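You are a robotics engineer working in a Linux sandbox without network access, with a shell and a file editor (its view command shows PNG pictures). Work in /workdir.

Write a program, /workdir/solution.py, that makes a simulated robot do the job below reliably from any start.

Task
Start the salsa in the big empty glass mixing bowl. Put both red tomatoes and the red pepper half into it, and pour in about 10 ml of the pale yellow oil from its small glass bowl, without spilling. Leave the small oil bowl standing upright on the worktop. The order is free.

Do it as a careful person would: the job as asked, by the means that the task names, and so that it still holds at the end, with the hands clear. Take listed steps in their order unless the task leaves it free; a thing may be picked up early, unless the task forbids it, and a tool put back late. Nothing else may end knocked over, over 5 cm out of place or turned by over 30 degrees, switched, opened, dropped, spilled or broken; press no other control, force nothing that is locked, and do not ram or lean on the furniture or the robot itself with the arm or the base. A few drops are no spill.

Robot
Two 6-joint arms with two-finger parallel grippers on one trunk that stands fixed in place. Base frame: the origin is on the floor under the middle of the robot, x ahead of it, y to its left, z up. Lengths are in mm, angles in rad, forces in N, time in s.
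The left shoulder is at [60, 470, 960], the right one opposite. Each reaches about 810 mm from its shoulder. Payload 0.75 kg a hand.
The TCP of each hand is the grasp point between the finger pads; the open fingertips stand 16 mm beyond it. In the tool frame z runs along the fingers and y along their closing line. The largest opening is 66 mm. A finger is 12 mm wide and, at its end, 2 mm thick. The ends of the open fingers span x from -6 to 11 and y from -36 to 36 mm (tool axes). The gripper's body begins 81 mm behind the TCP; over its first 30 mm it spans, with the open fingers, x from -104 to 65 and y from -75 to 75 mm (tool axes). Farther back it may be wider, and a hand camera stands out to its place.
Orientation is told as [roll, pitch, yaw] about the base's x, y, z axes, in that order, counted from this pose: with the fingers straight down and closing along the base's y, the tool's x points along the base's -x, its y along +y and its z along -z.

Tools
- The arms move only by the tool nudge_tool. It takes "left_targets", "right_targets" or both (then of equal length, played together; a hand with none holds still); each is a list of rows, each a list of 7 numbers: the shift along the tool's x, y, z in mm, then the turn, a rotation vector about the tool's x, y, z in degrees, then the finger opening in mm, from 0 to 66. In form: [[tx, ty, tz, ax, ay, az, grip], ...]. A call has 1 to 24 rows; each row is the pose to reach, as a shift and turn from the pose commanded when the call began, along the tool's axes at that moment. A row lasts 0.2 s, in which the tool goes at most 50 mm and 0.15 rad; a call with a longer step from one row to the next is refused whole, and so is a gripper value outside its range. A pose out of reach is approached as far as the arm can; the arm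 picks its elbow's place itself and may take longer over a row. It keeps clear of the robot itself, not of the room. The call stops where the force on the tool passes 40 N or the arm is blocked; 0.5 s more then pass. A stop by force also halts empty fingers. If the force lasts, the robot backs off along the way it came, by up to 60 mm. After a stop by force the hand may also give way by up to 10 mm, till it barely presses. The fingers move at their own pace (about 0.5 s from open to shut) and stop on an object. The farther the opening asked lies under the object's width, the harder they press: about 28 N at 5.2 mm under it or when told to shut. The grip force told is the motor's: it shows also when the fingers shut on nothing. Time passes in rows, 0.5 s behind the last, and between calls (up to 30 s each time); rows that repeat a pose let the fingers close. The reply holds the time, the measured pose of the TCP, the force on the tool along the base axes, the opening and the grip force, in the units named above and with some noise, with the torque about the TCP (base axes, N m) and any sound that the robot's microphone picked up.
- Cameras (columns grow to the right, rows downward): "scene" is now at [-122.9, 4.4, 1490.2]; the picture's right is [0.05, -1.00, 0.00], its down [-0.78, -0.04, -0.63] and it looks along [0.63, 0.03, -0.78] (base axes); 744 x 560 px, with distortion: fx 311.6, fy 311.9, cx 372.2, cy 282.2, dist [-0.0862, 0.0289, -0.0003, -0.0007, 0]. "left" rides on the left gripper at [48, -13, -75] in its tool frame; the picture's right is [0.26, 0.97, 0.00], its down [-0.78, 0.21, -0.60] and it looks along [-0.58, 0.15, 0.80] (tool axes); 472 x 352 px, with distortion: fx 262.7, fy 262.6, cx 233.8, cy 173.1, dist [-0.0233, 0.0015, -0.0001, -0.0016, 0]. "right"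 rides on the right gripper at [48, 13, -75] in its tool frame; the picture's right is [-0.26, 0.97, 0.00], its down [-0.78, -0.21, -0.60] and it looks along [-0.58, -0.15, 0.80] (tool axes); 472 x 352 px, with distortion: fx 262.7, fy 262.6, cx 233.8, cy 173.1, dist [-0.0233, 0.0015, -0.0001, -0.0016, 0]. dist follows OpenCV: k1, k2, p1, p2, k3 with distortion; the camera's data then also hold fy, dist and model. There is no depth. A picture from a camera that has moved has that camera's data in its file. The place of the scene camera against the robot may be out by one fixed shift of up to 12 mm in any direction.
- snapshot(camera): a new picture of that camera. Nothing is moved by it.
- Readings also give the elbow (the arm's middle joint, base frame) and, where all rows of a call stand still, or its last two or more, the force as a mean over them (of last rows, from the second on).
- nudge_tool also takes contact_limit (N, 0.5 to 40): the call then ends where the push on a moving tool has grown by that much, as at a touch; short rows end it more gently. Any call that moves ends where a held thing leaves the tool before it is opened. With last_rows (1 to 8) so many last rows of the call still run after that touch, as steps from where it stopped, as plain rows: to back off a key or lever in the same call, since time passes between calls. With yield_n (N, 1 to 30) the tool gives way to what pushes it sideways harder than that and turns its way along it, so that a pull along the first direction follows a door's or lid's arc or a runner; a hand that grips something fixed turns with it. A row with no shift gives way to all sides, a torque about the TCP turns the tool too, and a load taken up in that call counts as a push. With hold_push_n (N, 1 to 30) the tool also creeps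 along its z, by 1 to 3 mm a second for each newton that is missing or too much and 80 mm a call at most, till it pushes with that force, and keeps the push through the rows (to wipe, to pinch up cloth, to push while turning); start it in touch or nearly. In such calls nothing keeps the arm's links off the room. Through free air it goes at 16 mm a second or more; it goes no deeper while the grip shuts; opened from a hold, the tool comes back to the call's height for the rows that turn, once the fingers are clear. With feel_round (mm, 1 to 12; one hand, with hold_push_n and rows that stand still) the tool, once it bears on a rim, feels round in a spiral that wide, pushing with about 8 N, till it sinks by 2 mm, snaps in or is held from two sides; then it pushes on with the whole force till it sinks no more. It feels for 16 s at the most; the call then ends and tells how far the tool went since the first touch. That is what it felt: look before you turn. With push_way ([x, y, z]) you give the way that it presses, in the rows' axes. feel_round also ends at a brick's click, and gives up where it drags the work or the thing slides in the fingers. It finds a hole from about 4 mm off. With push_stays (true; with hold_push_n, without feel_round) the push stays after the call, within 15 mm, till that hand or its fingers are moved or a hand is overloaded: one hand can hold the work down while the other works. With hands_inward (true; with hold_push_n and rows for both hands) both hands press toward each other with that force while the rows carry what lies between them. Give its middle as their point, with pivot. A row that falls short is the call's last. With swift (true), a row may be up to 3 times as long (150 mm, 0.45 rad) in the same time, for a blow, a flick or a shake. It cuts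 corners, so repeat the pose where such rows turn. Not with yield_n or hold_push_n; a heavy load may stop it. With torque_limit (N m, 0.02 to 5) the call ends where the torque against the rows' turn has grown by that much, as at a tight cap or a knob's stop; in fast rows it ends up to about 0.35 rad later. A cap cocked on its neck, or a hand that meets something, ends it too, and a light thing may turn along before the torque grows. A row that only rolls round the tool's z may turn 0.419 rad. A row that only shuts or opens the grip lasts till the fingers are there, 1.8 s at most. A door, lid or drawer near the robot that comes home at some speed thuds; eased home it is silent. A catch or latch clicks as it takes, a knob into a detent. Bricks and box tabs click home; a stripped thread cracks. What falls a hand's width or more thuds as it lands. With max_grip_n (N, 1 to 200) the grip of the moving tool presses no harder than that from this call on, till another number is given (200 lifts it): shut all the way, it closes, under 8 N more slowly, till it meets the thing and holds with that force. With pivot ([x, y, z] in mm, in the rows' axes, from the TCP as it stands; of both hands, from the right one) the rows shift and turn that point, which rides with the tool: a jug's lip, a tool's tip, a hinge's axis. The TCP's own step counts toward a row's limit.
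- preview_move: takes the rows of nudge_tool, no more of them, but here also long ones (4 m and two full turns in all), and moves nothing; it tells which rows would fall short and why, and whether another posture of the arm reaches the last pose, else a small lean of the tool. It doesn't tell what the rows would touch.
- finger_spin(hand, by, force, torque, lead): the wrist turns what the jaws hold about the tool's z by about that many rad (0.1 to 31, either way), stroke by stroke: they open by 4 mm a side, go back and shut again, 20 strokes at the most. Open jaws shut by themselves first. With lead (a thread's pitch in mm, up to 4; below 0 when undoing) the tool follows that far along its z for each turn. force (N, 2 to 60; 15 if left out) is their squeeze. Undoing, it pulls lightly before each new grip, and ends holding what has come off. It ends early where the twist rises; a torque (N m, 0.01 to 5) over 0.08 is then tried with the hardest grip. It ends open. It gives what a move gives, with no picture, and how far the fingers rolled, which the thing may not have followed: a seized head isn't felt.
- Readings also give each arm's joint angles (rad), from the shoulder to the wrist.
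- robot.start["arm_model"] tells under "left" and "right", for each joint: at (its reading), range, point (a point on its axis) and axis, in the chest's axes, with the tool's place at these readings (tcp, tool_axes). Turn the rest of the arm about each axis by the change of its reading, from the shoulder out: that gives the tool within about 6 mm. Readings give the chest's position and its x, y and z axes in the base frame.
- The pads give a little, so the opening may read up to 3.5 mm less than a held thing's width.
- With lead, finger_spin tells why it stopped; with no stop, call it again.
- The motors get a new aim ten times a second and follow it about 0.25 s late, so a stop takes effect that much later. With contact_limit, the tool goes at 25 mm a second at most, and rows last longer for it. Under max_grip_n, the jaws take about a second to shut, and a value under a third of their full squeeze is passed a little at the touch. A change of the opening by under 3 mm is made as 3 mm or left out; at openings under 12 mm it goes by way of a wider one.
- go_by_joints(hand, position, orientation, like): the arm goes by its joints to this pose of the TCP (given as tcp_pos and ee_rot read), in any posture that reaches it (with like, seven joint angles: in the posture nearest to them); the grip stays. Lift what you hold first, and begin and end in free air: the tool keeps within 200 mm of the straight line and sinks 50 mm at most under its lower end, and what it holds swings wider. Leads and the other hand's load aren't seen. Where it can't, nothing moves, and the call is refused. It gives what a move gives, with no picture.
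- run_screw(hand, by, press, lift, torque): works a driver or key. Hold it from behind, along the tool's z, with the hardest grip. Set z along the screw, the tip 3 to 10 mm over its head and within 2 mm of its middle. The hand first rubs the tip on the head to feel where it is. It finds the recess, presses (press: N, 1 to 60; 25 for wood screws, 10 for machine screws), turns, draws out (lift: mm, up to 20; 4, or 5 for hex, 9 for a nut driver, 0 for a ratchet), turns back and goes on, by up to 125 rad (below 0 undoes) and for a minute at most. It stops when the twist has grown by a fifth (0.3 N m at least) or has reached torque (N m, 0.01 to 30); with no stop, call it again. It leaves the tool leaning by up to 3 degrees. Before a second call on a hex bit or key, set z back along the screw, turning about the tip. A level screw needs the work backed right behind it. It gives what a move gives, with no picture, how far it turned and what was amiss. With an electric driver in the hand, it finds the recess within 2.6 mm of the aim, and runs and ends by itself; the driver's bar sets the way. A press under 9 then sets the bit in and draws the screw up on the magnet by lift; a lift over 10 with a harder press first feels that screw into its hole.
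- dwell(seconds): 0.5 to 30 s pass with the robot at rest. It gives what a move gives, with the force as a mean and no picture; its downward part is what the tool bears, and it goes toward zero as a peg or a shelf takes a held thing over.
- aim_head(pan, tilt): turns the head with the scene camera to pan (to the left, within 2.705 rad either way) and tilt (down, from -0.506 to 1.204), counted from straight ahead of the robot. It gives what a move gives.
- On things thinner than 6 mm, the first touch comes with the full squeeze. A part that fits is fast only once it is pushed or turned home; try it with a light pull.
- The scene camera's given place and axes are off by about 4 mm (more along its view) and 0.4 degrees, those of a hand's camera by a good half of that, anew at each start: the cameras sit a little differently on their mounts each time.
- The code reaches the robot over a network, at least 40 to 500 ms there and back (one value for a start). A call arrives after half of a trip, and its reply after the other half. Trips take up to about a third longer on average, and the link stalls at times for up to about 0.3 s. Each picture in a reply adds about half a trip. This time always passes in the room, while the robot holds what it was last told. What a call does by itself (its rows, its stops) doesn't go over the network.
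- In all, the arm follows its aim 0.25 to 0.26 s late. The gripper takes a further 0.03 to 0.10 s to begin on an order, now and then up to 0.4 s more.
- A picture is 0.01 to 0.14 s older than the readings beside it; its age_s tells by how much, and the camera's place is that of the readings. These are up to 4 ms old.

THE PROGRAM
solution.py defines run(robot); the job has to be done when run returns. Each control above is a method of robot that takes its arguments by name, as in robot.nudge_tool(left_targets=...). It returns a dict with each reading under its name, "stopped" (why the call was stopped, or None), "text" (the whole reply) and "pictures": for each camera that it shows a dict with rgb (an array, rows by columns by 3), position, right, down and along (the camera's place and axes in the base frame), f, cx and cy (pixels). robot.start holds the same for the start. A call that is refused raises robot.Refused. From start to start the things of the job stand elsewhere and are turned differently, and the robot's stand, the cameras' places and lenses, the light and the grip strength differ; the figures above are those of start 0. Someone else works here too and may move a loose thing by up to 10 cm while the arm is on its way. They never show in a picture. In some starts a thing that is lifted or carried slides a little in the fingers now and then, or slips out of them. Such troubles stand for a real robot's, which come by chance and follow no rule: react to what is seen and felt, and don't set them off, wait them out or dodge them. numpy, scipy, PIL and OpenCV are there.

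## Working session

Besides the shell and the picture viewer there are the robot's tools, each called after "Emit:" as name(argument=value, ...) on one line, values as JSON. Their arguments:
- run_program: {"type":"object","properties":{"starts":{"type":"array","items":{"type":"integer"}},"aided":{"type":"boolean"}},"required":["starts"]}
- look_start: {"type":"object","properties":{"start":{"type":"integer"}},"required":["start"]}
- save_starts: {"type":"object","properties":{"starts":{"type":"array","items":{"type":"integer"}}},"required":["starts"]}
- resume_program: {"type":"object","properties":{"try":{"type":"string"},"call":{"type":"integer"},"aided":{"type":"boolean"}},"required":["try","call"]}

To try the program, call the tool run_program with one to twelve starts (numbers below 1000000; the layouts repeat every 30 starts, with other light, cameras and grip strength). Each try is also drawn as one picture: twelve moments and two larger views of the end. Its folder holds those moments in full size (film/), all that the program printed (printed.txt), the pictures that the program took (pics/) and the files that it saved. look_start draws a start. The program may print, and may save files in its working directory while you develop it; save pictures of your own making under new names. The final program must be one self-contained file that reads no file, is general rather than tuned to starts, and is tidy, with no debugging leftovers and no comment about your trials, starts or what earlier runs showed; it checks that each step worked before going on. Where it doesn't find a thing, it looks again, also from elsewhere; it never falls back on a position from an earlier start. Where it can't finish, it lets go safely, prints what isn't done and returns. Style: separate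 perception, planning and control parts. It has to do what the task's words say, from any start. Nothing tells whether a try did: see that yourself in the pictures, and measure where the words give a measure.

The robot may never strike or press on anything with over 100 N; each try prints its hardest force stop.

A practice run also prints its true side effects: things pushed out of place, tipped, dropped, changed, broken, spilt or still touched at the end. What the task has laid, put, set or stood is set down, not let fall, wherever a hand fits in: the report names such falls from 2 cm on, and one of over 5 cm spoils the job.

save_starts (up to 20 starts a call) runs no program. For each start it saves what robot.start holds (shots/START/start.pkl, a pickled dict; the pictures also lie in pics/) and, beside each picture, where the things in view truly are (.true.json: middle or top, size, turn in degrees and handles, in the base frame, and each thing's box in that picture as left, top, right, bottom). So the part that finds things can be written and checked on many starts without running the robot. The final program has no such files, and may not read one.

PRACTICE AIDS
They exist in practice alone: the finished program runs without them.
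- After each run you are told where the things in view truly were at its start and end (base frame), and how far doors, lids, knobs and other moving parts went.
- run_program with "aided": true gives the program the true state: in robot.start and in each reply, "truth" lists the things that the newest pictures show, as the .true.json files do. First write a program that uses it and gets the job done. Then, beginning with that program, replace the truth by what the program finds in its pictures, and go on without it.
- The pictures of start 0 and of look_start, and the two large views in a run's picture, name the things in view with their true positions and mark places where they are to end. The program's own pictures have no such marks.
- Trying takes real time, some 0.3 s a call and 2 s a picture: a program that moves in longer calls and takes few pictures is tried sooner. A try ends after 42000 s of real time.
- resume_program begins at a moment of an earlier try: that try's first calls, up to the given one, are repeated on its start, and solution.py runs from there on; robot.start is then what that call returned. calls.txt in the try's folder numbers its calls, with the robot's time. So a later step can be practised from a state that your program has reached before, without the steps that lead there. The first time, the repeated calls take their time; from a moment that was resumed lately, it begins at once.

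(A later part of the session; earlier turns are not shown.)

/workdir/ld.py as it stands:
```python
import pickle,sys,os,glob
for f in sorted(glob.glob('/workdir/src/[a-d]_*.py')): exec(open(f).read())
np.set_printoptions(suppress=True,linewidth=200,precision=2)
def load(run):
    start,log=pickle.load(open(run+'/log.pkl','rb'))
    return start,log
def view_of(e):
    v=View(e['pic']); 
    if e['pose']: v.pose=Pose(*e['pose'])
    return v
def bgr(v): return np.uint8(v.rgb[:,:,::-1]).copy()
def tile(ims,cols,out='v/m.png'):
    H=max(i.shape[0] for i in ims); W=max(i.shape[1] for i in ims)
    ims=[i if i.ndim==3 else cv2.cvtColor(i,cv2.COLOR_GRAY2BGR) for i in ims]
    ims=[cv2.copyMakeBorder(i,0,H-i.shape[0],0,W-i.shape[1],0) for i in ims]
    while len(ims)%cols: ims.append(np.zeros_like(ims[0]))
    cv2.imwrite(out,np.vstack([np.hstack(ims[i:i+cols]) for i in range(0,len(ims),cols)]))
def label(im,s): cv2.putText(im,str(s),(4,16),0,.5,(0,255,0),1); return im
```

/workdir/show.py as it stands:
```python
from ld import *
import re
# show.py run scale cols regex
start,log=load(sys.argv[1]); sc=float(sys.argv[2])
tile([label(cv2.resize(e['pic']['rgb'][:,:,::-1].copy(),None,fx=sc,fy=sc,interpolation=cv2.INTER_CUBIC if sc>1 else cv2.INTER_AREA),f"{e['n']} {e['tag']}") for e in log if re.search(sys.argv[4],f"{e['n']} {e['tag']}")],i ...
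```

Emit:
run_program(starts=[0,8,3], aided=true)

```text
start 0: the program crashed; ended at 0 s after 0 calls; force stops 0; side effects: none; picture: runs/016_start0/film.png
truly, at the start (base frame, mm): tomato middle [459.0, 216.0, 923.0]; glass mixing bowl middle [402.0, 9.0, 949.0], turned -164.0 degrees; tomato middle [545.0, 285.0, 921.0]; red pepper half middle [361.0, -213.0, 916.0], turned -127.0 degrees; oil bowl middle [492.0, -301.0, 919.0], turned -16.0 degrees; speckled worktop top [740.0, 0.0, 900.0], turned -90.0 degrees; teaspoon middle [460.0, 700.0, 907.0], turned -82.0 degrees; pastry brush middle [540.0, 720.0, 906.0], turned -75.0 degrees
truly, at the end (base frame, mm): tomato middle [459.0, 216.0, 923.0]; glass mixing bowl middle [402.0, 9.0, 949.0], turned -164.0 degrees; tomato middle [545.0, 285.0, 921.0]; red pepper half middle [361.0, -213.0, 916.0], turned -127.0 degrees; oil bowl middle [492.0, -301.0, 919.0], turned -16.0 degrees; speckled worktop top [740.0, 0.0, 900.0], turned -90.0 degrees; teaspoon middle [460.0, 700.0, 907.0], turned -82.0 degrees; pastry brush middle [540.0, 720.0, 906.0], turned -75.0 degrees
Traceback (most recent call last):
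  File "solution.py", line 1452, in run
    try: _run(robot)
         ~~~~^^^^^^^
  File "solution.py", line 1391, in run
    job = Job(robot)
  File "solution.py", line 1124, in __init__
    self.park()
    ~~~~~~~~~^^
  File "solution.py", line 1135, in park
    arm.park()
    ~~~~~~~~^^
  File "solution.py", line 1081, in park
    self.travel(self.home, step=40, swing=0.12)
    ~~~~~~~~~~~^^^^^^^^^^^^^^^^^^^^^^^^^^^^^^^^
  File "solution.py", line 1075, in travel
    self.go(*self.planner.crossing(self.q, goal, shape), **options)
    ~~~~~~~^^^^^^^^^^^^^^^^^^^^^^^^^^^^^^^^^^^^^^^^^^^^^^^^^^^^^^^^
  File "solution.py", line 1427, in go
    n=arm.robot.n; _go(arm,*poses,**kw); a=arm.pose; b=poses[-1]; r=arm.robot.rep
                   ~~~^^^^^^^^^^^^^^^^^
  File "solution.py", line 1054, in go
    self.follow(poses, step, swing)
    ~~~~~~~~~~~^^^^^^^^^^^^^^^^^^^^
  File "solution.py", line 1036, in follow
    for q in self.track(poses, step, swing):
             ~~~~~~~~~~^^^^^^^^^^^^^^^^^^^^
  File "solution.py", line 1030, in track
    raise Trouble(f"the {self.side} arm cannot reach along its way")
<run_path>.Trouble: the right arm cannot reach along its way

start 8: the program ran to its end; ended at 1055 s after 539 calls; force stops 0; side effects: none; picture: runs/016_start8/film.png
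truly, at the start (base frame, mm): tomato middle [399.0, 215.0, 923.0]; glass mixing bowl middle [407.0, 55.0, 949.0], turned 90.0 degrees; tomato middle [461.0, 306.0, 921.0]; red pepper half middle [418.0, -155.0, 916.0], turned -61.0 degrees; oil bowl middle [413.0, -314.0, 919.0], turned 74.0 degrees; speckled worktop top [690.0, 0.0, 900.0], turned -90.0 degrees; teaspoon middle [410.0, 700.0, 907.0], turned -82.0 degrees; pastry brush middle [490.0, 720.0, 906.0], turned -75.0 degrees; kitchen scale middle [490.0, -720.0, 909.0], turned -86.0 degrees; kitchen scale tare button middle [408.0, -781.0, 919.0], slid to -0.0 (shut 0.0, open 2.0)
truly, at the end (base frame, mm): tomato middle [384.0, 57.0, 928.0]; glass mixing bowl middle [407.0, 55.0, 949.0], turned 90.0 degrees; tomato middle [444.0, 65.0, 926.0]; red pepper half middle [405.0, 4.0, 929.0], turned 8.0 degrees; oil bowl middle [415.0, -315.0, 919.0], turned 73.0 degrees; speckled worktop top [690.0, 0.0, 900.0], turned -90.0 degrees; teaspoon middle [410.0, 700.0, 907.0], turned -82.0 degrees; pastry brush middle [490.0, 720.0, 906.0], turned -75.0 degrees; kitchen scale middle [490.0, -720.0, 909.0], turned -86.0 degrees; kitchen scale tare button middle [408.0, -781.0, 919.0], slid to -0.0 (shut 0.0, open 2.0)
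truly, parts that move: kitchen scale tare button slides from 0 (shut) to 2 (open) mm: -0 at the start, -0 to -0 on the way, -0 at the end
oil [650. -98.] [('pep', 397, -165)]
   bowl_contents (np.float64(4504.0), [array([32.,  0.]), array([-22.,   4.])])
Trying again: the mixing bowl is not to be seen.
   survey True bowl [410.  56.] oil [650. -98.] [('pep', 397, -165)]
   survey True bowl [410.  56.] oil [650. -98.] [('pep', 397, -165)]
   bowl_contents (np.float64(4496.0), [array([32.,  0.]), array([-22.,   4.])])
   release fall 24
   release fall 7
[519 1019s] go look_at r [ 395. -160. 1051.] lean 0.15 calls 1 err [ 1.3 -0.6 -3.7] [-0.1  0.3  0.2] w 65.9 F 25
[520] look r True upd [-0.1  1.1 -1.4] [-0.1  0.1 -0.2] scale 1.0061+-0.0011
   survey True bowl [410.  56.] oil [650. -98.] [('pep', 399, -167)]
[522 1026s] go take_vegetable r [ 410. -178. 1034.] lean 0.00 calls 1 err [  2.8  -3.1 -11.1] [-1.1  1.1 -0.4] w 65.9 F 12
[524 1029s] go take_vegetable r [ 410. -178.  978.] lean 0.00 calls 2 err [-0.6  0.8 -0.4] [ 0.3 -0.3  0.2] w 65.9 F 7
[525] look r True upd [-0.3  0.3 -0.6] [-0.1 -0.   0. ] scale 1.0062+-0.0011
   vegetable_shift [0. 0. 0.]
[527 1034s] go take_vegetable r [ 410. -178.  926.] lean 0.00 calls 2 err [-0.5  0.7  0.1] [-0.   0.3  0.2] w 65.9 F 17
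[528] look r True upd [-0.8 -0.1 -0. ] [-0.1 -0.1 -0. ] scale 1.0062+-0.0011
   vegetable_shift [-1.  0.  0.]
[529] grip 0 4.0 -> 53.0 3.8
[530 1040s] go lay_in_bowl r [ 410. -178. 1043.] lean 0.00 calls 1 err [ 0.3  0.8 -0.3] [-0.2  0.2 -0.2] w 53.0 F 22
[531] look r True upd [-0.5 -0.4  0.3] [-0. -0. -0.] scale 1.0062+-0.0011
   survey True bowl [410.  56.] oil [650. -98.] []
   release fall 22
  [533] STOP stopped in row 19 (right hand): the held thing left the tool; the commanded pose is now the measured one
  [533] TEXT stopped in row 19 (right hand): the held thing left the tool; the commanded pose is now the measured one
[534 1052s] go park r [ 300. -470. 1160.] lean 0.00 calls 1 err [-4.2 -1.5  4.9] [ 2.3 -2.6  0.5] w 65.9 F 14
   survey True bowl [410.  58.] oil [650. -98.] []
   bowl_contents (np.float64(7268.0), [array([36.,  8.]), array([-18., -16.]), array([ -4., -42.]), array([-20.,  12.]), array([ 24., -44.])])
Trying again: the right arm was stopped: stopped in row 19 (right hand): the held thing left the tool; the commanded pose is now the measured one.
   survey True bowl [410.  58.] oil [650. -98.] []
   survey True bowl [410.  58.] oil [650. -98.] []
   survey True bowl [410.  58.] oil [650. -98.] []
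Not done: 0 ml of oil were measured to go in instead of 10; the oil bowl was not seen standing on the worktop.

start 3: the program ran to its end; ended at 769 s after 459 calls; force stops 8, the hardest at 40 N; side effects: spilled 14 ml or g; oil bowl was dropped, not set down; something was spilt; picture: runs/016_start3/film.png
truly, at the start (base frame, mm): tomato middle [614.0, 163.0, 923.0]; glass mixing bowl middle [576.0, -34.0, 949.0], turned 177.0 degrees; tomato middle [714.0, 257.0, 921.0]; red pepper half middle [527.0, -253.0, 916.0], turned -63.0 degrees; oil bowl middle [652.0, -276.0, 919.0], turned 51.0 degrees; speckled worktop top [890.0, 50.0, 900.0], turned -90.0 degrees
truly, at the end (base frame, mm): tomato middle [605.0, -61.0, 928.0]; glass mixing bowl middle [576.0, -34.0, 949.0], turned 177.0 degrees; tomato middle [705.0, 244.0, 921.0]; red pepper half middle [527.0, -253.0, 916.0], turned -63.0 degrees; oil bowl middle [627.0, -287.0, 919.0], turned 56.0 degrees; speckled worktop top [890.0, 50.0, 900.0], turned -90.0 degrees
truly, parts that move: top pan unit pan drawer slides from 0 (shut) to 475 (open) mm: 0 at the start, 0 to 0 on the way, 0 at the end; kitchen scale tare button slides from 0 (shut) to 2 (open) mm: -0 at the start, -0 to -0 on the way, -0 at the end
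 [-0.   0.1 -0. ] w 65.7 F 7
[438] look l True upd [-0.1  0.1  1.3] [ 0.  -0.1 -0.1] scale 0.9840+-0.0018
   vegetable_shift [-3. -1.  0.]
  [439] TEXT stops so far: 8, the hardest at 40 N
  [440] TEXT stops so far: 8, the hardest at 40 N
  [441] TEXT stops so far: 8, the hardest at 40 N
[441 742s] go take_vegetable l [693. 241. 930.] lean 0.66 calls 3 err [ 0.3  0.2 -0.7] [ 0.1 -0.  -0. ] w 65.7 F 34
[442] look l True upd [-0.3  0.1  0.9] [-0.  -0.1 -0.1] scale 0.9839+-0.0018
   vegetable_shift [-1.  1.  0.]
  [443] TEXT stops so far: 8, the hardest at 40 N
[443] grip 0 4.0 -> 48.6 3.4
  [444] TEXT stops so far: 8, the hardest at 40 N
[444 748s] go lay_in_bowl l [ 667.  250. 1049.] lean 0.66 calls 1 err [ 2.2 -0.1 -2.6] [ 0.3  0.3 -0.3] w 48.6 F 9
[445] look l True upd [-0.2 -0.1 -0.3] [-0. -0.  0.] scale 0.9838+-0.0018
   survey True bowl [560. -32.] oil [ 612. -280.] [('pep', 517, -246)]
   release None
  [447] TEXT stops so far: 8, the hardest at 40 N
[447 750s] go put_down l [ 669.  250. 1049.] lean 0.66 calls 1 err [-0.6  0.1 -0.4] [ 0.1  0.1 -0.2] w 48.6 F 9
[448] look l True upd [-0.3  0.2  0.3] [-0.1 -0.  -0.1] scale 0.9838+-0.0018
  [449] TEXT stops so far: 8, the hardest at 40 N
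  [450] TEXT stops so far: 8, the hardest at 40 N
  [451] TEXT stops so far: 8, the hardest at 40 N
[451 757s] go put_down l [693. 241. 942.] lean 0.66 calls 3 err [-0.3 -0.1 -0.9] [ 0.1 -0.1  0. ] w 48.6 F 33
  [452] TEXT stops so far: 8, the hardest at 40 N
[452 759s] go put_down l [693. 241. 930.] lean 0.66 calls 1 err [-0.  -0.1 -0.8] [-0.  -0.2  0.1] w 48.6 F 11
  [453] TEXT stops so far: 8, the hardest at 40 N
[453] grip 66.0 None -> 65.7 0.1
  [454] TEXT stops so far: 8, the hardest at 40 N
[454 764s] go put_down l [ 667.  250. 1036.] lean 0.66 calls 1 err [-0.4 -0.5 -0.3] [ 0.4 -0.1 -0.3] w 65.7 F 33
  [455] TEXT stops so far: 8, the hardest at 40 N
[455 767s] go park l [ 300.  470. 1160.] lean 0.00 calls 1 err [-6.7 -2.9 19.1] [-0.1 -2.7 -0.4] w 65.7 F 15
   survey True bowl [560. -32.] oil [ 612. -280.] [('pep', 517, -246), ('tom', 692, 240)]
   bowl_contents (np.float64(2724.0), [array([ 32., -28.])])
Trying again: no way was found to reach into the bowl.
   survey True bowl [560. -32.] oil [ 612. -280.] [('pep', 517, -246), ('tom', 692, 240)]
   survey True bowl [560. -32.] oil [ 612. -280.] [('pep', 517, -246), ('tom', 692, 240)]
Not done: a pepper half lies outside the bowl; a tomato lies outside the bowl; 16 ml of oil were measured to go in instead of 10.
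```

```bash
cd /workdir; grep -v "stops so far" runs/016_start3/printed.txt | cut -c1-210 | head -150
```

```text
[3] look r True upd [-1.9  4.2  3.5] [3.7 2.4 1.7] scale 1.0004+-0.0116
[4] look l True upd [-6.7 -9.1 -4. ] [-0.  -2.4  3.2] scale 0.9948+-0.0116
   survey True bowl [560. -32.] oil [ 642. -272.] [('pep', 517, -246), ('tom', 603, 160), ('tom', 701, 253)]
[6 10s] go look_at r [ 610. -297. 1042.] lean 0.42 calls 1 err [2.9 1.4 1.4] [-0.1 -0.6  0.1] w 66.1 F 4
[7] look r True upd [-1.1 -7.1  0.7] [-0.7  0.  -0. ] scale 0.9880+-0.0033
   survey True bowl [560. -32.] oil [ 640. -268.] [('pep', 524, -247), ('tom', 603, 160), ('tom', 701, 253)]
   measure_oil [ 643.4  -271.66] 28.66 ml share 0.98
[9 12s] go look_at r [ 612. -295. 1042.] lean 0.42 calls 1 err [-2.4 -0.3 -1. ] [-0.   0.7  0.1] w 66.1 F 32
[10] look r True upd [ 1.2 -0.1 -0.3] [-0.   0.   0.1] scale 0.9879+-0.0031
   survey True bowl [560. -32.] oil [ 640. -268.] [('pep', 525, -248), ('tom', 602, 160), ('tom', 701, 253)]
   measure_oil [ 643.44 -271.97] 27.80 ml share 0.98
   pouring_tilt 41.92178351578292
[13 22s] go pinch_oil_bowl r [ 584. -253. 1037.] lean 0.30 calls 2 err [ 1.6 -0.1  0.2] [-0.2  0.2  0.1] w 22.4 F 15
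[17 28s] go pinch_oil_bowl r [ 598. -246.  976.] lean 0.30 calls 4 err [-0.1 -0.3  0. ] [-0.   0.1 -0.1] w 22.4 F 5
[18] look r True upd [0.7 0.4 2.1] [ 0.2 -0.2  0.1] scale 0.9865+-0.0030
   measure_oil [ 642.32 -272.02] 28.78 ml share 0.70
[21 34s] go pinch_oil_bowl r [ 609. -251.  938.] lean 0.30 calls 3 err [-0.3 -0.3 -0.7] [-0.1  0.1 -0.1] w 22.4 F 25
[22] look r True upd [-0.4 -1.3  1. ] [-0.   0.1  0.1] scale 0.9863+-0.0030
   measure_oil [ 641.96 -272.19] 29.15 ml share 0.50
[23] grip 0 200.0 -> 2.7 32.6
[24 38s] go tip_oil_bowl r [ 609. -251.  950.] lean 0.30 calls 1 err [-1.2  1.5  1.6] [ 0.4  0.4 -0.1] w 2.7 F 24
[25 40s] go tip_oil_bowl r [ 579. -266. 1056.] lean 0.30 calls 1 err [  0.8   3.8 -11. ] [-0.1  1.1  0.5] w 2.7 F 13
[26] look r True upd [ 0.8 -0.7 -0.8] [-0.  0. -0.] scale 0.9855+-0.0029
   survey True bowl [560. -32.] oil [ 643. -272.] [('pep', 528, -243), ('tom', 603, 160), ('tom', 701, 253)]
  [28] STOP stopped in row 4 (right hand): the force on the tool passed its limit at 40 N (the readings are from after the stop); the commanded pose is now the measured one
  [28] TEXT stopped in row 4 (right hand): the force on the tool passed its limit at 40 N (the readings are from after the stop); the commanded pose is now the measured one
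[29 45s] go put_down r [ 580. -265. 1056.] lean 0.30 calls 1 err [ 0.6 -2.1  2.5] [-0.  -0.4 -0.4] w 2.7 F 17
[30] look r True upd [-0.3 -0.6  0.3] [-0.1  0.1 -0.1] scale 0.9855+-0.0029
[33 52s] go put_down r [ 609. -251.  950.] lean 0.30 calls 3 err [ 0.9 -0.8 -1.2] [-0.  -0.  -0.1] w 2.7 F 26
[34 54s] go put_down r [ 609. -251.  938.] lean 0.30 calls 1 err [-1.   1.  -0.1] [-0. -0. -0.] w 2.7 F 38
[35] grip 22 None -> 21.7 0.1
[36 58s] go put_down r [ 585. -252. 1037.] lean 0.30 calls 1 err [-0.6 -0.2  5.2] [ 0.2 -0.4  0.2] w 21.7 F 13
Trying again: the right arm was stopped: stopped in row 4 (right hand): the force on the tool passed its limit at 40 N (the readings are from after the stop); the commanded pose is now the measured one.
[37 62s] go park r [ 300. -470. 1160.] lean 0.00 calls 1 err [-5.  0.  2.] [ 0.4 -1.6 -0. ] w 65.7 F 16
   survey True bowl [560. -32.] oil [ 642. -270.] [('pep', 517, -246), ('tom', 603, 160), ('tom', 701, 253)]
[39 67s] go look_at r [ 611. -293. 1042.] lean 0.42 calls 1 err [-0.9 -1.1 -0.9] [-0.4  0.3 -0.2] w 65.7 F 30
[40] look r True upd [ 0.2 -0.9  0.2] [ 0.   0.1 -0. ] scale 0.9851+-0.0028
   survey True bowl [560. -32.] oil [ 642. -266.] [('pep', 525, -248), ('tom', 603, 160), ('tom', 701, 253)]
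   measure_oil [ 643.32 -271.01] 28.22 ml share 1.00
[42 70s] go look_at r [ 612. -294. 1042.] lean 0.42 calls 1 err [0.1 1.  0. ] [ 0.1 -0.2  0. ] w 65.7 F 32
[43] look r True upd [1.2 0.  0.4] [-0. -0. -0.] scale 0.9851+-0.0028
   survey True bowl [560. -32.] oil [ 640. -266.] [('pep', 525, -248), ('tom', 602, 160), ('tom', 701, 253)]
   measure_oil [ 643.05 -271.15] 27.97 ml share 0.97
   pouring_tilt 41.92178351578292
[46 80s] go pinch_oil_bowl r [ 584. -252. 1037.] lean 0.30 calls 2 err [ 0.2 -0.4  0. ] [-0.4  0.3 -0.4] w 21.7 F 38
[49 84s] go pinch_oil_bowl r [ 598. -245.  976.] lean 0.30 calls 3 err [-0.5  0.3 -0. ] [-0.2  0.2  0.1] w 21.7 F 16
[50] look r True upd [ 0.8 -0.4  0.8] [ 0.  -0.  -0.1] scale 0.9846+-0.0028
   measure_oil [ 641.84 -271.16] 29.08 ml share 0.68
[55 92s] go pinch_oil_bowl r [ 608. -250.  938.] lean 0.30 calls 5 err [-1.4 -0.8 -4.5] [-0.4  0.6  0.1] w 21.7 F 8
[56] look r True upd [-0.9 -1.6  0.6] [ 0.1  0.  -0. ] scale 0.9845+-0.0028
   measure_oil [ 641.29 -271.14] 29.51 ml share 0.46
[57] grip 0 200.0 -> 2.7 33.3
[58 96s] go tip_oil_bowl r [ 608. -250.  950.] lean 0.30 calls 1 err [-1.5  1.  -3.1] [-0.   0.4 -0.1] w 2.7 F 36
[59 100s] go tip_oil_bowl r [ 579. -265. 1056.] lean 0.30 calls 1 err [ 0.7  0.9 -3.2] [-0.3  0.   0. ] w 2.7 F 12
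[60] look r True upd [ 0.4 -0.2 -0.6] [-0.1  0.1 -0. ] scale 0.9839+-0.0027
   survey True bowl [560. -32.] oil [ 643. -271.] [('pep', 528, -242), ('tom', 603, 160), ('tom', 701, 253)]
  [62] STOP stopped in row 3 (right hand): the force on the tool passed its limit at 40 N (the readings are from after the stop); the commanded pose is now the measured one
  [62] TEXT stopped in row 3 (right hand): the force on the tool passed its limit at 40 N (the readings are from after the stop); the commanded pose is now the measured one
[63 104s] go put_down r [ 580. -264. 1053.] lean 0.30 calls 1 err [-0.9 -0.4  2.9] [ 0.4 -0.3  0.1] w 2.7 F 38
[64] look r True upd [-0.2 -0.6  0.2] [-0.1  0.1 -0.1] scale 0.9839+-0.0027
[68 112s] go put_down r [ 606. -252.  947.] lean 0.30 calls 4 err [0.1 0.3 1.2] [0.1 0.3 0.1] w 2.7 F 34
[73 120s] go put_down r [ 606. -252.  935.] lean 0.30 calls 5 err [-2.3 -0.4  0.3] [-0.3  0.6 -0. ] w 2.7 F 8
[74] grip 22 None -> 21.7 0.1
[75 125s] go put_down r [ 583. -251. 1037.] lean 0.30 calls 1 err [ 2.2 -0.1  2.9] [ 0.  -0.7  0. ] w 21.7 F 20
Trying again: the right arm was stopped: stopped in row 3 (right hand): the force on the tool passed its limit at 40 N (the readings are from after the stop); the commanded pose is now the measured one.
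  [76] STOP stopped in row 3 (right hand): the force on the tool passed its limit at 40 N (the readings are from after the stop); the commanded pose is now the measured one
  [76] TEXT stopped in row 3 (right hand): the force on the tool passed its limit at 40 N (the readings are from after the stop); the commanded pose is now the measured one
  [77] STOP stopped in row 3 (right hand): the force on the tool passed its limit at 40 N (the readings are from after the stop); the commanded pose is now the measured one
  [77] TEXT stopped in row 3 (right hand): the force on the tool passed its limit at 40 N (the readings are from after the stop); the commanded pose is now the measured one
[78 131s] go park r [ 300. -470. 1160.] lean 0.00 calls 1 err [-3.7 -0.3 -0.4] [ 0.1 -1.8  0.5] w 65.7 F 16
   survey True bowl [560. -32.] oil [ 636. -272.] [('pep', 517, -246), ('tom', 603, 160), ('tom', 701, 253)]
[80 137s] go look_at r [ 605. -295. 1042.] lean 0.42 calls 1 err [-1.5  3.1 -4.9] [-0.2  0.8 -0. ] w 65.7 F 28
[81] look r True upd [ 0.6 -0.6  0.9] [ 0.1 -0.1  0. ] scale 0.9837+-0.0027
   survey True bowl [560. -32.] oil [ 636. -268.] [('pep', 525, -248), ('tom', 602, 160), ('tom', 701, 253)]
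   measure_oil [ 638.92 -272.76] 28.34 ml share 0.97
[83 140s] go look_at r [ 608. -296. 1042.] lean 0.42 calls 1 err [-2.1  2.1 -1.2] [-0.1  0.5  0.1] w 65.7 F 32
[84] look r True upd [ 1.1 -0.2  1. ] [0.1 0.  0.1] scale 0.9837+-0.0027
   survey True bowl [560. -32.] oil [ 636. -268.] [('pep', 525, -248), ('tom', 603, 160), ('tom', 701, 253)]
   measure_oil [ 638.6  -272.94] 28.33 ml share 0.92
   pouring_tilt 41.92178351578292
[87 150s] go pinch_oil_bowl r [ 584. -252. 1037.] lean 0.30 calls 2 err [ 0.   0.5 -0.1] [-0.2  0.1  0. ] w 22.0 F 38
[90 155s] go pinch_oil_bowl r [ 593. -247.  976.] lean 0.30 calls 3 err [ 0.1 -0.4  1.1] [-0.   0.1  0.1] w 22.0 F 24
[91] look r True upd [ 0.3 -0.4  1. ] [ 0.1  0.1 -0. ] scale 0.9834+-0.0026
   measure_oil [ 637.39 -272.81] 29.32 ml share 0.68
[94 162s] go pinch_oil_bowl r [ 604. -252.  938.] lean 0.30 calls 3 err [ 0.5 -0.3  0.7] [ 0.1 -0.2  0.1] w 22.0 F 7
[95] look r True upd [-0.2 -1.3  0.4] [ 0.1  0.  -0.1] scale 0.9833+-0.0026
   measure_oil [ 637.2  -273.13] 29.17 ml share 0.48
[96] grip 0 200.0 -> 2.3 32.9
[97 166s] go tip_oil_bowl r [ 604. -252.  950.] lean 0.30 calls 1 err [-1.1 -0.8 -5.4] [-0.1  0.6 -0. ] w 2.3 F 34
[98 169s] go tip_oil_bowl r [ 579. -264. 1056.] lean 0.30 calls 1 err [-0.1  1.5 -3.7] [-0.1  0.2  0. ] w 2.3 F 14
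[99] look r True upd [ 0.2 -0.2 -0.5] [-0.1  0.1 -0.1] scale 0.9830+-0.0026
   survey True bowl [560. -32.] oil [ 639. -273.] [('pep', 528, -242), ('tom', 603, 160), ('tom', 701, 253)]
  [101] STOP stopped in row 4 (right hand): the force on the tool passed its limit at 40 N (the readings are from after the stop); the commanded pose is now the measured one
  [101] TEXT stopped in row 4 (right hand): the force on the tool passed its limit at 40 N (the readings are from after the stop); the commanded pose is now the measured one
[102 173s] go put_down r [ 581. -264. 1057.] lean 0.30 calls 1 err [-0.9 -2.2  4.6] [ 0.  -0.1 -0.3] w 2.3 F 39
[103] look r True upd [ 0.  -0.7 -0.1] [-0.  0.  0.] scale 0.9830+-0.0026
  [104] STOP stopped in row 4 (right hand): the force on the tool passed its limit at 40 N (the readings are from after the stop); the commanded pose is now the measured one
  [104] TEXT stopped in row 4 (right hand): the force on the tool passed its limit at 40 N (the readings are from after the stop); the commanded pose is now the measured one
Trying again: the right arm was stopped: stopped in row 4 (right hand): the force on the tool passed its limit at 40 N (the readings are from after the stop); the commanded pose is now the measured one.
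[105 177s] go park r [ 580. -267. 1061.] lean 0.30 calls 1 err [-0.1 -0.6  5.9] [ 0.2 -0.3  0.1] w 2.3 F 37
  [106] STOP stopped in row 3 (right hand): the force on the tool passed its limit at 40 N (the readings are from after the stop); the commanded pose is now the measured one
  [106] TEXT heard: thud
  [106] TEXT stopped in row 3 (right hand): the force on the tool passed its limit at 40 N (the readings are from after the stop); the commanded pose is now the measured one
  [107] STOP stopped in row 3 (right hand): the force on the tool passed its limit at 40 N (the readings are from after the stop); the commanded pose is now the measured one
  [107] TEXT stopped in row 3 (right hand): the force on the tool passed its limit at 40 N (the readings are from after the stop); the commanded pose is now the measured one
[108 182s] go park r [ 300. -470. 1160.] lean 0.00 calls 1 err [-2.3  1.4  0.6] [ 0.4 -1.8  0.2] w 66.1 F 17
   survey True bowl [560. -32.] oil [ 612. -280.] [('pep', 517, -246), ('tom', 603, 160), ('tom', 701, 253)]
[110 188s] go look_at r [ 591. -292. 1040.] lean 0.30 calls 1 err [ 2.1 -0.5 -4.1] [-0.2  0.4 -0.1] w 66.1 F 28
[111] look r True upd [ 0.2 -1.4  0.1] [ 0.  -0.   0.1] scale 0.9828+-0.0026
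   survey True bowl [560. -32.] oil [ 618. -282.] [('pep', 525, -248), ('tom', 603, 160), ('tom', 701, 253)]
   measure_oil [ 618.96 -282.95] 12.45 ml share 0.97
[113 191s] go look_at r [ 598. -295. 1040.] lean 0.30 calls 1 err [-2.3  0.   0.6] [-0.1  0.2  0.2] w 66.1 F 35
[114] look r True upd [ 0.8 -0.1  0.7] [-0. -0.  0.] scale 0.9827+-0.0026
   survey True bowl [560. -32.] oil [ 618. -282.] [('pep', 525, -248), ('tom', 603, 160), ('tom', 701, 253)]
   measure_oil [ 618.72 -283.24] 12.33 ml share 1.00
[116 197s] go park r [ 300. -470. 1160.] lean 0.00 calls 1 err [-1.3 -0.1 -1.1] [ 0.1 -0.3 -0.5] w 66.1 F 16
   survey True bowl [560. -32.] oil [ 612. -280.] [('pep', 517, -246), ('tom', 603, 160), ('tom', 701, 253)]
   bowl_contents (np.float64(0.0), [])
   release fall 24
[119 203s] go look_at l [ 577.  189. 1042.] lean 0.42 calls 1 err [ 1.5 -1.8 -1.7] [ 0.1 -0.   0.1] w 66.1 F 30
[120] look l True upd [-8.8 -3.6 -1.3] [-0.1  0.5  0.3] scale 0.9883+-0.0032
   survey True bowl [560. -32.] oil [ 612. -280.] [('tom', 604, 161), ('pep', 516, -246), ('tom', 701, 253)]
[123 211s] go take_vegetable l [ 584.  172. 1036.] lean 0.42 calls 2 err [ 2.1  0.8 -1.4] [ 0.2 -0.1  0.3] w 66.1 F 15
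[126 216s] go take_vegetable l [588. 170. 977.] lean 0.42 calls 3 err [-1.3  0.  -0.2] [0.2 0.3 0.2] w 66.1 F 8
[127] look l True upd [0.8 0.2 0.7] [-0.  -0.2 -0.1] scale 0.9878+-0.0029
   vegetable_shift [ 1. -1.  0.]
[132 224s] go take_vegetable l [608. 159. 929.] lean 0.42 calls 5 err [0.6 0.9 0.4] [-0.1  0.1  0.2] w 66.1 F 18
[133] look l True upd [-0.1 -0.1  0.7] [-0.1  0.  -0. ] scale 0.9878+-0.0028
   vegetable_shift [0. 0. 0.]
[134] grip 0 4.0 -> 47.1 5.1
[135 230s] go lay_in_bowl l [ 580.  174. 1048.] lean 0.42 calls 1 err [-0.6 -1.5 -2.1] [ 0.1  0.4 -0.3] w 47.1 F 9
[136] look l True upd [-0.9  0.3  0.1] [-0.1 -0.  -0.1] scale 0.9876+-0.0028
   survey True bowl [560. -32.] oil [ 612. -280.] [('pep', 516, -246), ('tom', 701, 253)]
   release fall 43
[138 235s] go lay_in_bowl l [ 572.  -34. 1049.] lean 1.00 calls 1 err [ 0.3  1.2 -5.7] [ 0.7  0.4 -0.2] w 47.1 F 32
[139] look l True upd [ 0.3 -0.5  1.7] [-0.1 -0.1 -0. ] scale 0.9879+-0.0027
   survey True bowl [562. -32.] oil [ 612. -280.] [('pep', 516, -246), ('tom', 701, 253)]
[141 238s] go lay_in_bowl l [ 580.  -42. 1015.] lean 1.00 calls 1 err [ 0.  -0.3  2.1] [-0.2 -0.4 -0.1] w 47.1 F 7
[142] look l True upd [ 2.2 -0.4 -1. ] [-0.   0.1  0.1] scale 0.9890+-0.0026
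   survey True bowl [562. -30.] oil [ 612. -280.] [('pep', 516, -246), ('tom', 701, 253)]
[144 242s] go lay_in_bowl l [588. -49. 980.] lean 1.00 calls 1 err [ 0.2  0.2 -1.3] [0.1 0.2 0.1] w 47.1 F 20
[145] grip 61 None -> 61.2 0.1
[146 246s] go lay_in_bowl l [ 572.  -34. 1045.] lean 0.99 calls 1 err [1.  0.5 3.7] [-0.5 -0.4  0.2] w 61.2 F 29
[147 251s] go park l [ 300.  470. 1160.] lean 0.00 calls 1 err [-6.4 -0.8  8.2] [-0.1 -2.3 -0.2] w 66.1 F 14
   survey True bowl [560. -32.] oil [ 612. -280.] [('pep', 517, -246), ('tom', 701, 253)]
   bowl_contents (np.float64(2728.0), [array([ 30., -26.])])
   survey True bowl [560. -32.] oil [ 612. -280.] [('pep', 517, -246), ('tom', 701, 253)]
   bowl_contents (np.float64(2728.0), [array([ 32., -28.])])
   release None
[153 260s] go look_at l [ 645.  260. 1045.] lean 0.54 calls 2 err [  1.5  -0.2 -12.6] [ 0.3  1.5 -0.1] w 66.1 F 30
```

```bash
cd /workdir && grep -v "stops so far" runs/016_start8/printed.txt | cut -c1-200 | head -70; grep -n "Trying\|STOP" runs/016_start8/printed.txt
```

```text
[3] look r True upd [ 7.6 -1.3 -1.8] [ 1.3 -1.8 -5.4] scale 0.9991+-0.0116
[4] look l True upd [ 2.5 -0.2  4.6] [2.8 2.  0.6] scale 0.9963+-0.0116
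   survey True bowl [410.  56.] oil [ 420. -316.] [('tom', 402, 216), ('pep', 425, -153), ('tom', 463, 307)]
[6 9s] go look_at r [ 438. -309. 1038.] lean 0.30 calls 1 err [ 0.7 -0.   1.6] [-0.5 -0.1  0. ] w 65.9 F 20
[7] look r True upd [-4.7  5.3 -0.4] [-0.6 -0.2  0.1] scale 0.9994+-0.0056
   survey True bowl [408.  56.] oil [ 418. -312.] [('tom', 402, 216), ('pep', 425, -153), ('tom', 462, 307)]
   measure_oil [ 420.38 -315.35] 29.78 ml share 0.96
[9 12s] go look_at r [ 438. -308. 1038.] lean 0.30 calls 1 err [ 0.6  0.9 -0. ] [-0.1 -0.2 -0. ] w 65.9 F 20
[10] look r True upd [ 0.6  0.3 -0.4] [-0.1  0.1 -0.1] scale 0.9998+-0.0054
   survey True bowl [408.  56.] oil [ 418. -312.] [('tom', 402, 216), ('pep', 425, -153), ('tom', 462, 307)]
   measure_oil [ 420.3 -315.4] 29.79 ml share 0.93
   pouring_tilt 40.60306290351461
[12 17s] go pinch_oil_bowl r [ 390. -273. 1037.] lean 0.30 calls 1 err [ 0.5  0.5 -3.5] [-0.3  0.2 -0. ] w 22.2 F 18
[14 20s] go pinch_oil_bowl r [ 390. -273.  976.] lean 0.30 calls 2 err [ 0.4 -0.7  0.4] [-0.  -0.1  0.4] w 22.2 F 7
[15] look r True upd [ 0.5  0.1 -1.4] [-0.   0.1 -0.1] scale 1.0020+-0.0043
   measure_oil [ 419.85 -315.02] 29.22 ml share 0.70
[16 23s] go pinch_oil_bowl r [ 398. -282.  938.] lean 0.30 calls 1 err [-0.3 -0.1  0.7] [ 0.1 -0.1 -0. ] w 22.2 F 7
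[17] look r True upd [ 0.7  0.3 -0.1] [-0.1  0.1 -0.1] scale 1.0022+-0.0042
   measure_oil [ 419.68 -315.03] 28.35 ml share 0.52
[18] grip 0 200.0 -> 2.3 32.8
[19 28s] go tip_oil_bowl r [ 398. -282.  950.] lean 0.30 calls 1 err [-0.9 -0.9 -4.4] [-0.2  0.5  0.1] w 2.3 F 10
[20 31s] go tip_oil_bowl r [ 398. -282. 1056.] lean 0.30 calls 1 err [-0.5 -0.1 -0.2] [-0.2  0.4 -0.2] w 2.3 F 9
[21] look r True upd [0.1 0.2 1.1] [-0.1  0.1 -0. ] scale 1.0032+-0.0040
   survey True bowl [408.  56.] oil [ 420. -315.] [('tom', 402, 216), ('pep', 425, -153), ('tom', 462, 307)]
[24 40s] go tip_oil_bowl r [ 329.   12. 1055.] lean 0.30 calls 2 err [ 0.6  0.3 -6.5] [-0.6  0.1 -0.1] w 2.3 F 33
[25] look r True upd [-0.4  0.9  0.1] [-0.2  0.1 -0.1] scale 1.0028+-0.0031
   survey True bowl [410.  56.] oil [ 420. -315.] [('tom', 402, 216), ('pep', 425, -153), ('tom', 462, 307)]
[27 45s] go tip_oil_bowl r [ 353.   64. 1024.] lean 0.35 calls 1 err [ 1.4  1.2 -0.2] [-0.3 -0.6  0. ] w 2.3 F 26
[28] look r True upd [-1.7 -0.7  1. ] [-0. -0.  0.] scale 1.0017+-0.0030
   survey True bowl [406.  56.] oil [ 420. -315.] [('tom', 402, 216), ('pep', 425, -153), ('tom', 462, 307)]
[31 54s] go tip_oil_bowl r [ 357.   56. 1041.] lean 0.61 calls 2 err [ 1.9  0.  -6.7] [-0.4  0.2 -0.4] w 2.0 F 27
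[32 57s] go tip_oil_bowl r [ 357.   55. 1043.] lean 0.65 calls 1 err [ 0.1  0.2 -1.5] [-0.1  0.1 -0.3] w 2.0 F 29
[34 70s] go tip_oil_bowl r [ 353.   64. 1024.] lean 0.35 calls 1 err [-1.4 -2.6  2.7] [-0.4  0.   0.3] w 2.0 F 31
[36 75s] go put_down r [ 329.   13. 1049.] lean 0.30 calls 1 err [-0.   2.2 -0.1] [ 0.2 -0.   0.9] w 2.0 F 31
[38 83s] go put_down r [ 398. -282. 1055.] lean 0.30 calls 2 err [-1.3 -0.5  7.8] [ 0.5 -0.7 -0.1] w 2.0 F 16
[39] look r True upd [1.7 0.3 0.1] [-0.1  0.1 -0. ] scale 1.0016+-0.0027
[43 90s] go put_down r [ 398. -282.  949.] lean 0.30 calls 4 err [ 0.3 -0.3  1.2] [ 0.1 -0.2  0.1] w 2.0 F 9
[45 94s] go put_down r [ 398. -282.  937.] lean 0.30 calls 2 err [0.3 0.1 1. ] [ 0.1 -0.2  0.2] w 2.0 F 7
[46] grip 22 None -> 22.2 0.1
[47 99s] go put_down r [ 389. -272. 1037.] lean 0.30 calls 1 err [-0.4  2.4 -0.9] [-0.   0.3 -0.1] w 22.2 F 8
[48 102s] go look_at r [ 438. -308. 1038.] lean 0.30 calls 1 err [ 1.4 -0.3 -3.3] [-0.2  0.2 -0.1] w 65.9 F 21
[49] look r True upd [ 0.8  0.2 -0.3] [-0.1  0.1 -0.1] scale 1.0018+-0.0026
   survey True bowl [408.  56.] oil [ 420. -315.] [('tom', 402, 216), ('pep', 425, -153), ('tom', 462, 307)]
   measure_oil None
[51 105s] go look_at r [ 438. -308. 1038.] lean 0.30 calls 1 err [ 1.4  0.4 -0.3] [ 0.2 -0.1  0. ] w 65.9 F 9
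[52] look r True upd [0.1 0.4 0. ] [-0.1  0.1 -0. ] scale 1.0018+-0.0026
   survey True bowl [408.  56.] oil [ 420. -315.] [('tom', 402, 216), ('pep', 425, -153), ('tom', 462, 307)]
   measure_oil None
[54 109s] go look_at r [ 403. -317. 1036.] lean 0.00 calls 1 err [-0.4  0.1  4.8] [ 0.4 -0.5  0.1] w 65.9 F 18
[55] look r True upd [ 0.3  0.3 -0.4] [-0.1  0.  -0. ] scale 1.0017+-0.0025
   survey True bowl [408.  56.] oil [ 420. -315.] [('tom', 402, 216), ('pep', 425, -153), ('tom', 462, 307)]
   measure_oil None
[57 115s] go look_at r [ 443. -314. 1041.] lean 0.30 calls 1 err [ 0.6 -1.3 -2.3] [-0.4  0.  -0.2] w 65.9 F 22
[58] look r True upd [ 0.1 -0.4  0. ] [-0.1  0.2 -0.1] scale 1.0018+-0.0025
   survey True bowl [408.  56.] oil [ 420. -315.] [('pep', 427, -154), ('tom', 402, 216), ('tom', 462, 307)]
   measure_oil None
[60 121s] go look_at r [ 437. -294. 1038.] lean 0.30 calls 1 err [ 2.   2.5 -0.2] [ 0.2 -0.2  0.1] w 65.9 F 23
[61] look r True upd [ 0.   0.1 -0.6] [ 0.   0.  -0.1] scale 1.0019+-0.0025
   survey True bowl [408.  56.] oil [ 420. -315.] [('tom', 402, 216), ('pep', 425, -153), ('tom', 462, 307)]
   measure_oil None
[63 127s] go look_at r [ 425. -321. 1038.] lean 0.15 calls 1 err [-0.9 -0.4 -0.3] [-0.2  0.1 -0.2] w 65.9 F 21
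[64] look r True upd [0.2 0.1 0.4] [-0.2  0.1 -0.1] scale 1.0022+-0.0024
   survey True bowl [408.  56.] oil [646. -80.] [('pep', 426, -155), ('tom', 402, 216), ('tom', 462, 307)]
   measure_oil None
Trying again: the oil could not be measured.
[66 132s] go park r [ 300. -470. 1160.] lean 0.00 calls 1 err [-3.2  2.8  4.7] [-0.1 -0.9  0.2] w 65.9 F 14
   survey True bowl [410.  56.] oil None [('tom', 402, 216), ('pep', 425, -153), ('tom', 462, 307)]
   survey True bowl [410.  56.] oil None [('tom', 402, 216), ('pep', 424, -153), ('tom', 462, 307)]
   survey True bowl [410.  56.] oil None [('tom', 402, 216), ('pep', 425, -153), ('tom', 462, 307)]
[70 138s] go look_at r [ 368. -344. 1038.] lean 0.30 calls 1 err [-1.6 -1.4 -1.5] [ 0.4 -0.1 -0.1] w 65.9 F 13
65:Trying again: the oil could not be measured.
107:Trying again: the oil could not be measured.
146:Trying again: the oil could not be measured.
185:Trying again: the oil could not be measured.
224:Trying again: the oil could not be measured.
263:Trying again: the oil could not be measured.
334:Trying again: the mixing bowl is not to be seen.
370:Trying again: the mixing bowl is not to be seen.
437:Trying again: the mixing bowl is not to be seen.
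470:Trying again: the mixing bowl is not to be seen.
511:Trying again: the mixing bowl is not to be seen.
532:  [533] STOP stopped in row 19 (right hand): the held thing left the tool; the commanded pose is now the measured one
537:Trying again: the right arm was stopped: stopped in row 19 (right hand): the held thing left the tool; the commanded pose is now the measured one.
```

```bash
cd /workdir && ls runs/016_start8; head -c 600 runs/016_start8/calls.txt; python3 show.py runs/016_start8 1 4 '^(7|17|21|25|28|39|49|55) '; sed -n 300,340p runs/016_start8/printed.txt | cut -c1-200
```

```text
calls.txt
film
film.png
log.pkl
pics
printed.txt
solution.py
1 1.4 s aim_head
2 1.6 s snapshot
3 2.5 s snapshot
4 3.7 s snapshot
5 4.9 s snapshot
6 9.0 s nudge_tool
7 9.3 s snapshot
8 10.5 s snapshot
9 12.3 s nudge_tool
10 12.5 s snapshot
11 13.4 s snapshot
12 16.7 s nudge_tool
13 19.0 s nudge_tool
14 20.1 s nudge_tool
15 20.4 s snapshot
16 23.2 s nudge_tool
17 23.6 s snapshot
18 25.6 s nudge_tool
19 27.6 s nudge_tool
20 30.6 s nudge_tool
21 30.9 s snapshot
22 31.7 s snapshot
23 38.0 s nudge_tool
24 39.8 s nudge_tool
25 40.1 s snapshot
26 41.0 s snapshot
27 45.1 s nudge_tool
28 45.4 s snapshot
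29 46.2 s snapshot
30 52.4 s nudge_tool
31 53.8 s nudge_tool[294] look l True upd [ 0.5  1.  -0.2] [-0.1 -0.2 -0. ] scale 1.0017+-0.0020
   survey True bowl [410.  56.] oil [704.  46.] [('tom', 464, 308), ('pep', 425, -153)]
[296 626s] go take_vegetable l [ 467.  307. 1034.] lean 0.00 calls 1 err [ 1.9 -1.4 -7.1] [0.3 0.9 0.1] w 65.9 F 22
[297 628s] go take_vegetable l [467. 307. 980.] lean 0.00 calls 1 err [-0.4  0.1  1. ] [-0.  -0.   0.1] w 65.9 F 18
[298] look l True upd [-0.2  0.7 -0.6] [-0.  -0.1  0. ] scale 1.0020+-0.0019
   vegetable_shift [1. 0. 0.]
[301 634s] go take_vegetable l [468. 307. 928.] lean 0.00 calls 3 err [-0.5  0.4 -1.2] [ 0.2  0.2 -0.1] w 65.9 F 11
[302] look l True upd [0.1 0.9 0. ] [-0.1 -0.1  0. ] scale 1.0020+-0.0019
   vegetable_shift [0. 0. 0.]
[303] grip 0 4.0 -> 49.1 2.7
[304 641s] go lay_in_bowl l [ 468.  307. 1046.] lean 0.00 calls 1 err [ 0.9  0.1 -1.7] [-0.2  0.   0. ] w 49.1 F 10
[305] look l True upd [0.4 0.2 0.1] [-0.1 -0.1 -0.1] scale 1.0020+-0.0019
   survey True bowl [410.  56.] oil [704.  46.] [('pep', 425, -153)]
   release fall 2
[307 647s] go lay_in_bowl l [ 440.   37. 1047.] lean 0.30 calls 1 err [ 1.6  0.4 -3.6] [0.4 0.2 0.1] w 49.1 F 33
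[308] look l True upd [0.3 0.6 0.3] [-0.1 -0.  -0.1] scale 1.0019+-0.0018
   survey True bowl [408.  56.] oil [ 652. -108.] [('pep', 425, -153)]
[312 654s] go lay_in_bowl l [440.  37. 972.] lean 0.30 calls 3 err [-0.2 -0.5  2. ] [-0.1 -0.  -0.2] w 49.1 F 14
[313] look l True upd [-0.3  0.5  0.7] [-0.3 -0.1  0. ] scale 1.0017+-0.0018
   survey False bowl [408.  56.] oil [ 758. -164.] [('pep', 425, -153)]
[315] look l True upd [0.1 0.5 0.5] [-0.1 -0.  -0.1] scale 1.0015+-0.0018
   survey False bowl [408.  56.] oil [ 750. -162.] [('pep', 425, -153)]
[317] look l True upd [0.2 0.6 0.4] [-0.1 -0.  -0.1] scale 1.0014+-0.0018
   survey False bowl [408.  56.] oil [ 748. -160.] [('pep', 425, -153)]
[319 660s] go put_down l [ 442.   37. 1044.] lean 0.30 calls 1 err [-0.7  0.2  1.8] [-0.2 -0.   0.1] w 49.1 F 31
[320 666s] go put_down l [ 468.  307. 1046.] lean 0.00 calls 1 err [-1.7 -0.6  6.2] [-0.5 -0.7  0.1] w 49.1 F 7
[321] look l True upd [-0.8  1.   0.6] [0.1 0.  0.2] scale 1.0017+-0.0017
[323 671s] go put_down l [468. 307. 940.] lean 0.00 calls 2 err [-0.1  0.3 -0.7] [-0.1 -0.1 -0. ] w 49.1 F 7
[324 673s] go put_down l [468. 307. 928.] lean 0.00 calls 1 err [-0.6  0.1 -0.4] [0.1 0.1 0.4] w 49.1 F 4
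[325] grip 66.0 None -> 65.9 0.0
[326 678s] go put_down l [ 468.  307. 1034.] lean 0.00 calls 1 err [ 0.6  0.3 -0.5] [-0.1 -0.2  0.1] w 65.9 F 9
[327 681s] go park l [ 300.  470. 1160.] lean 0.00 calls 1 err [-3.5 -0.6  4.6] [-0.2 -1.1 -0.2] w 65.9 F 14
   survey True bowl [410.  56.] oil [ 748. -160.] [('pep', 425, -153), ('tom', 462, 306)]
   bowl_contents (np.float64(2420.0), [array([-14.,   0.])])
Trying again: the mixing bowl is not to be seen.
   survey True bowl [410.  56.] oil [ 748. -160.] [('pep', 425, -153), ('tom', 462, 306)]
   survey True bowl [410.  56.] oil [ 748. -160.] [('pep', 425, -153), ('tom', 462, 306)]
   bowl_contents (np.float64(2412.0), [array([-14.,   0.])])
   release fall 2
[333 688s] go look_at l [ 480.  295. 1039.] lean 0.30 calls 1 err [-0.3 -0.3 -1.4] [0.3 0.3 0.4] w 65.9 F 27
[334] look l True upd [0.1 0.3 0.3] [ 0.  -0.1  0. ] scale 1.0016+-0.0017
```

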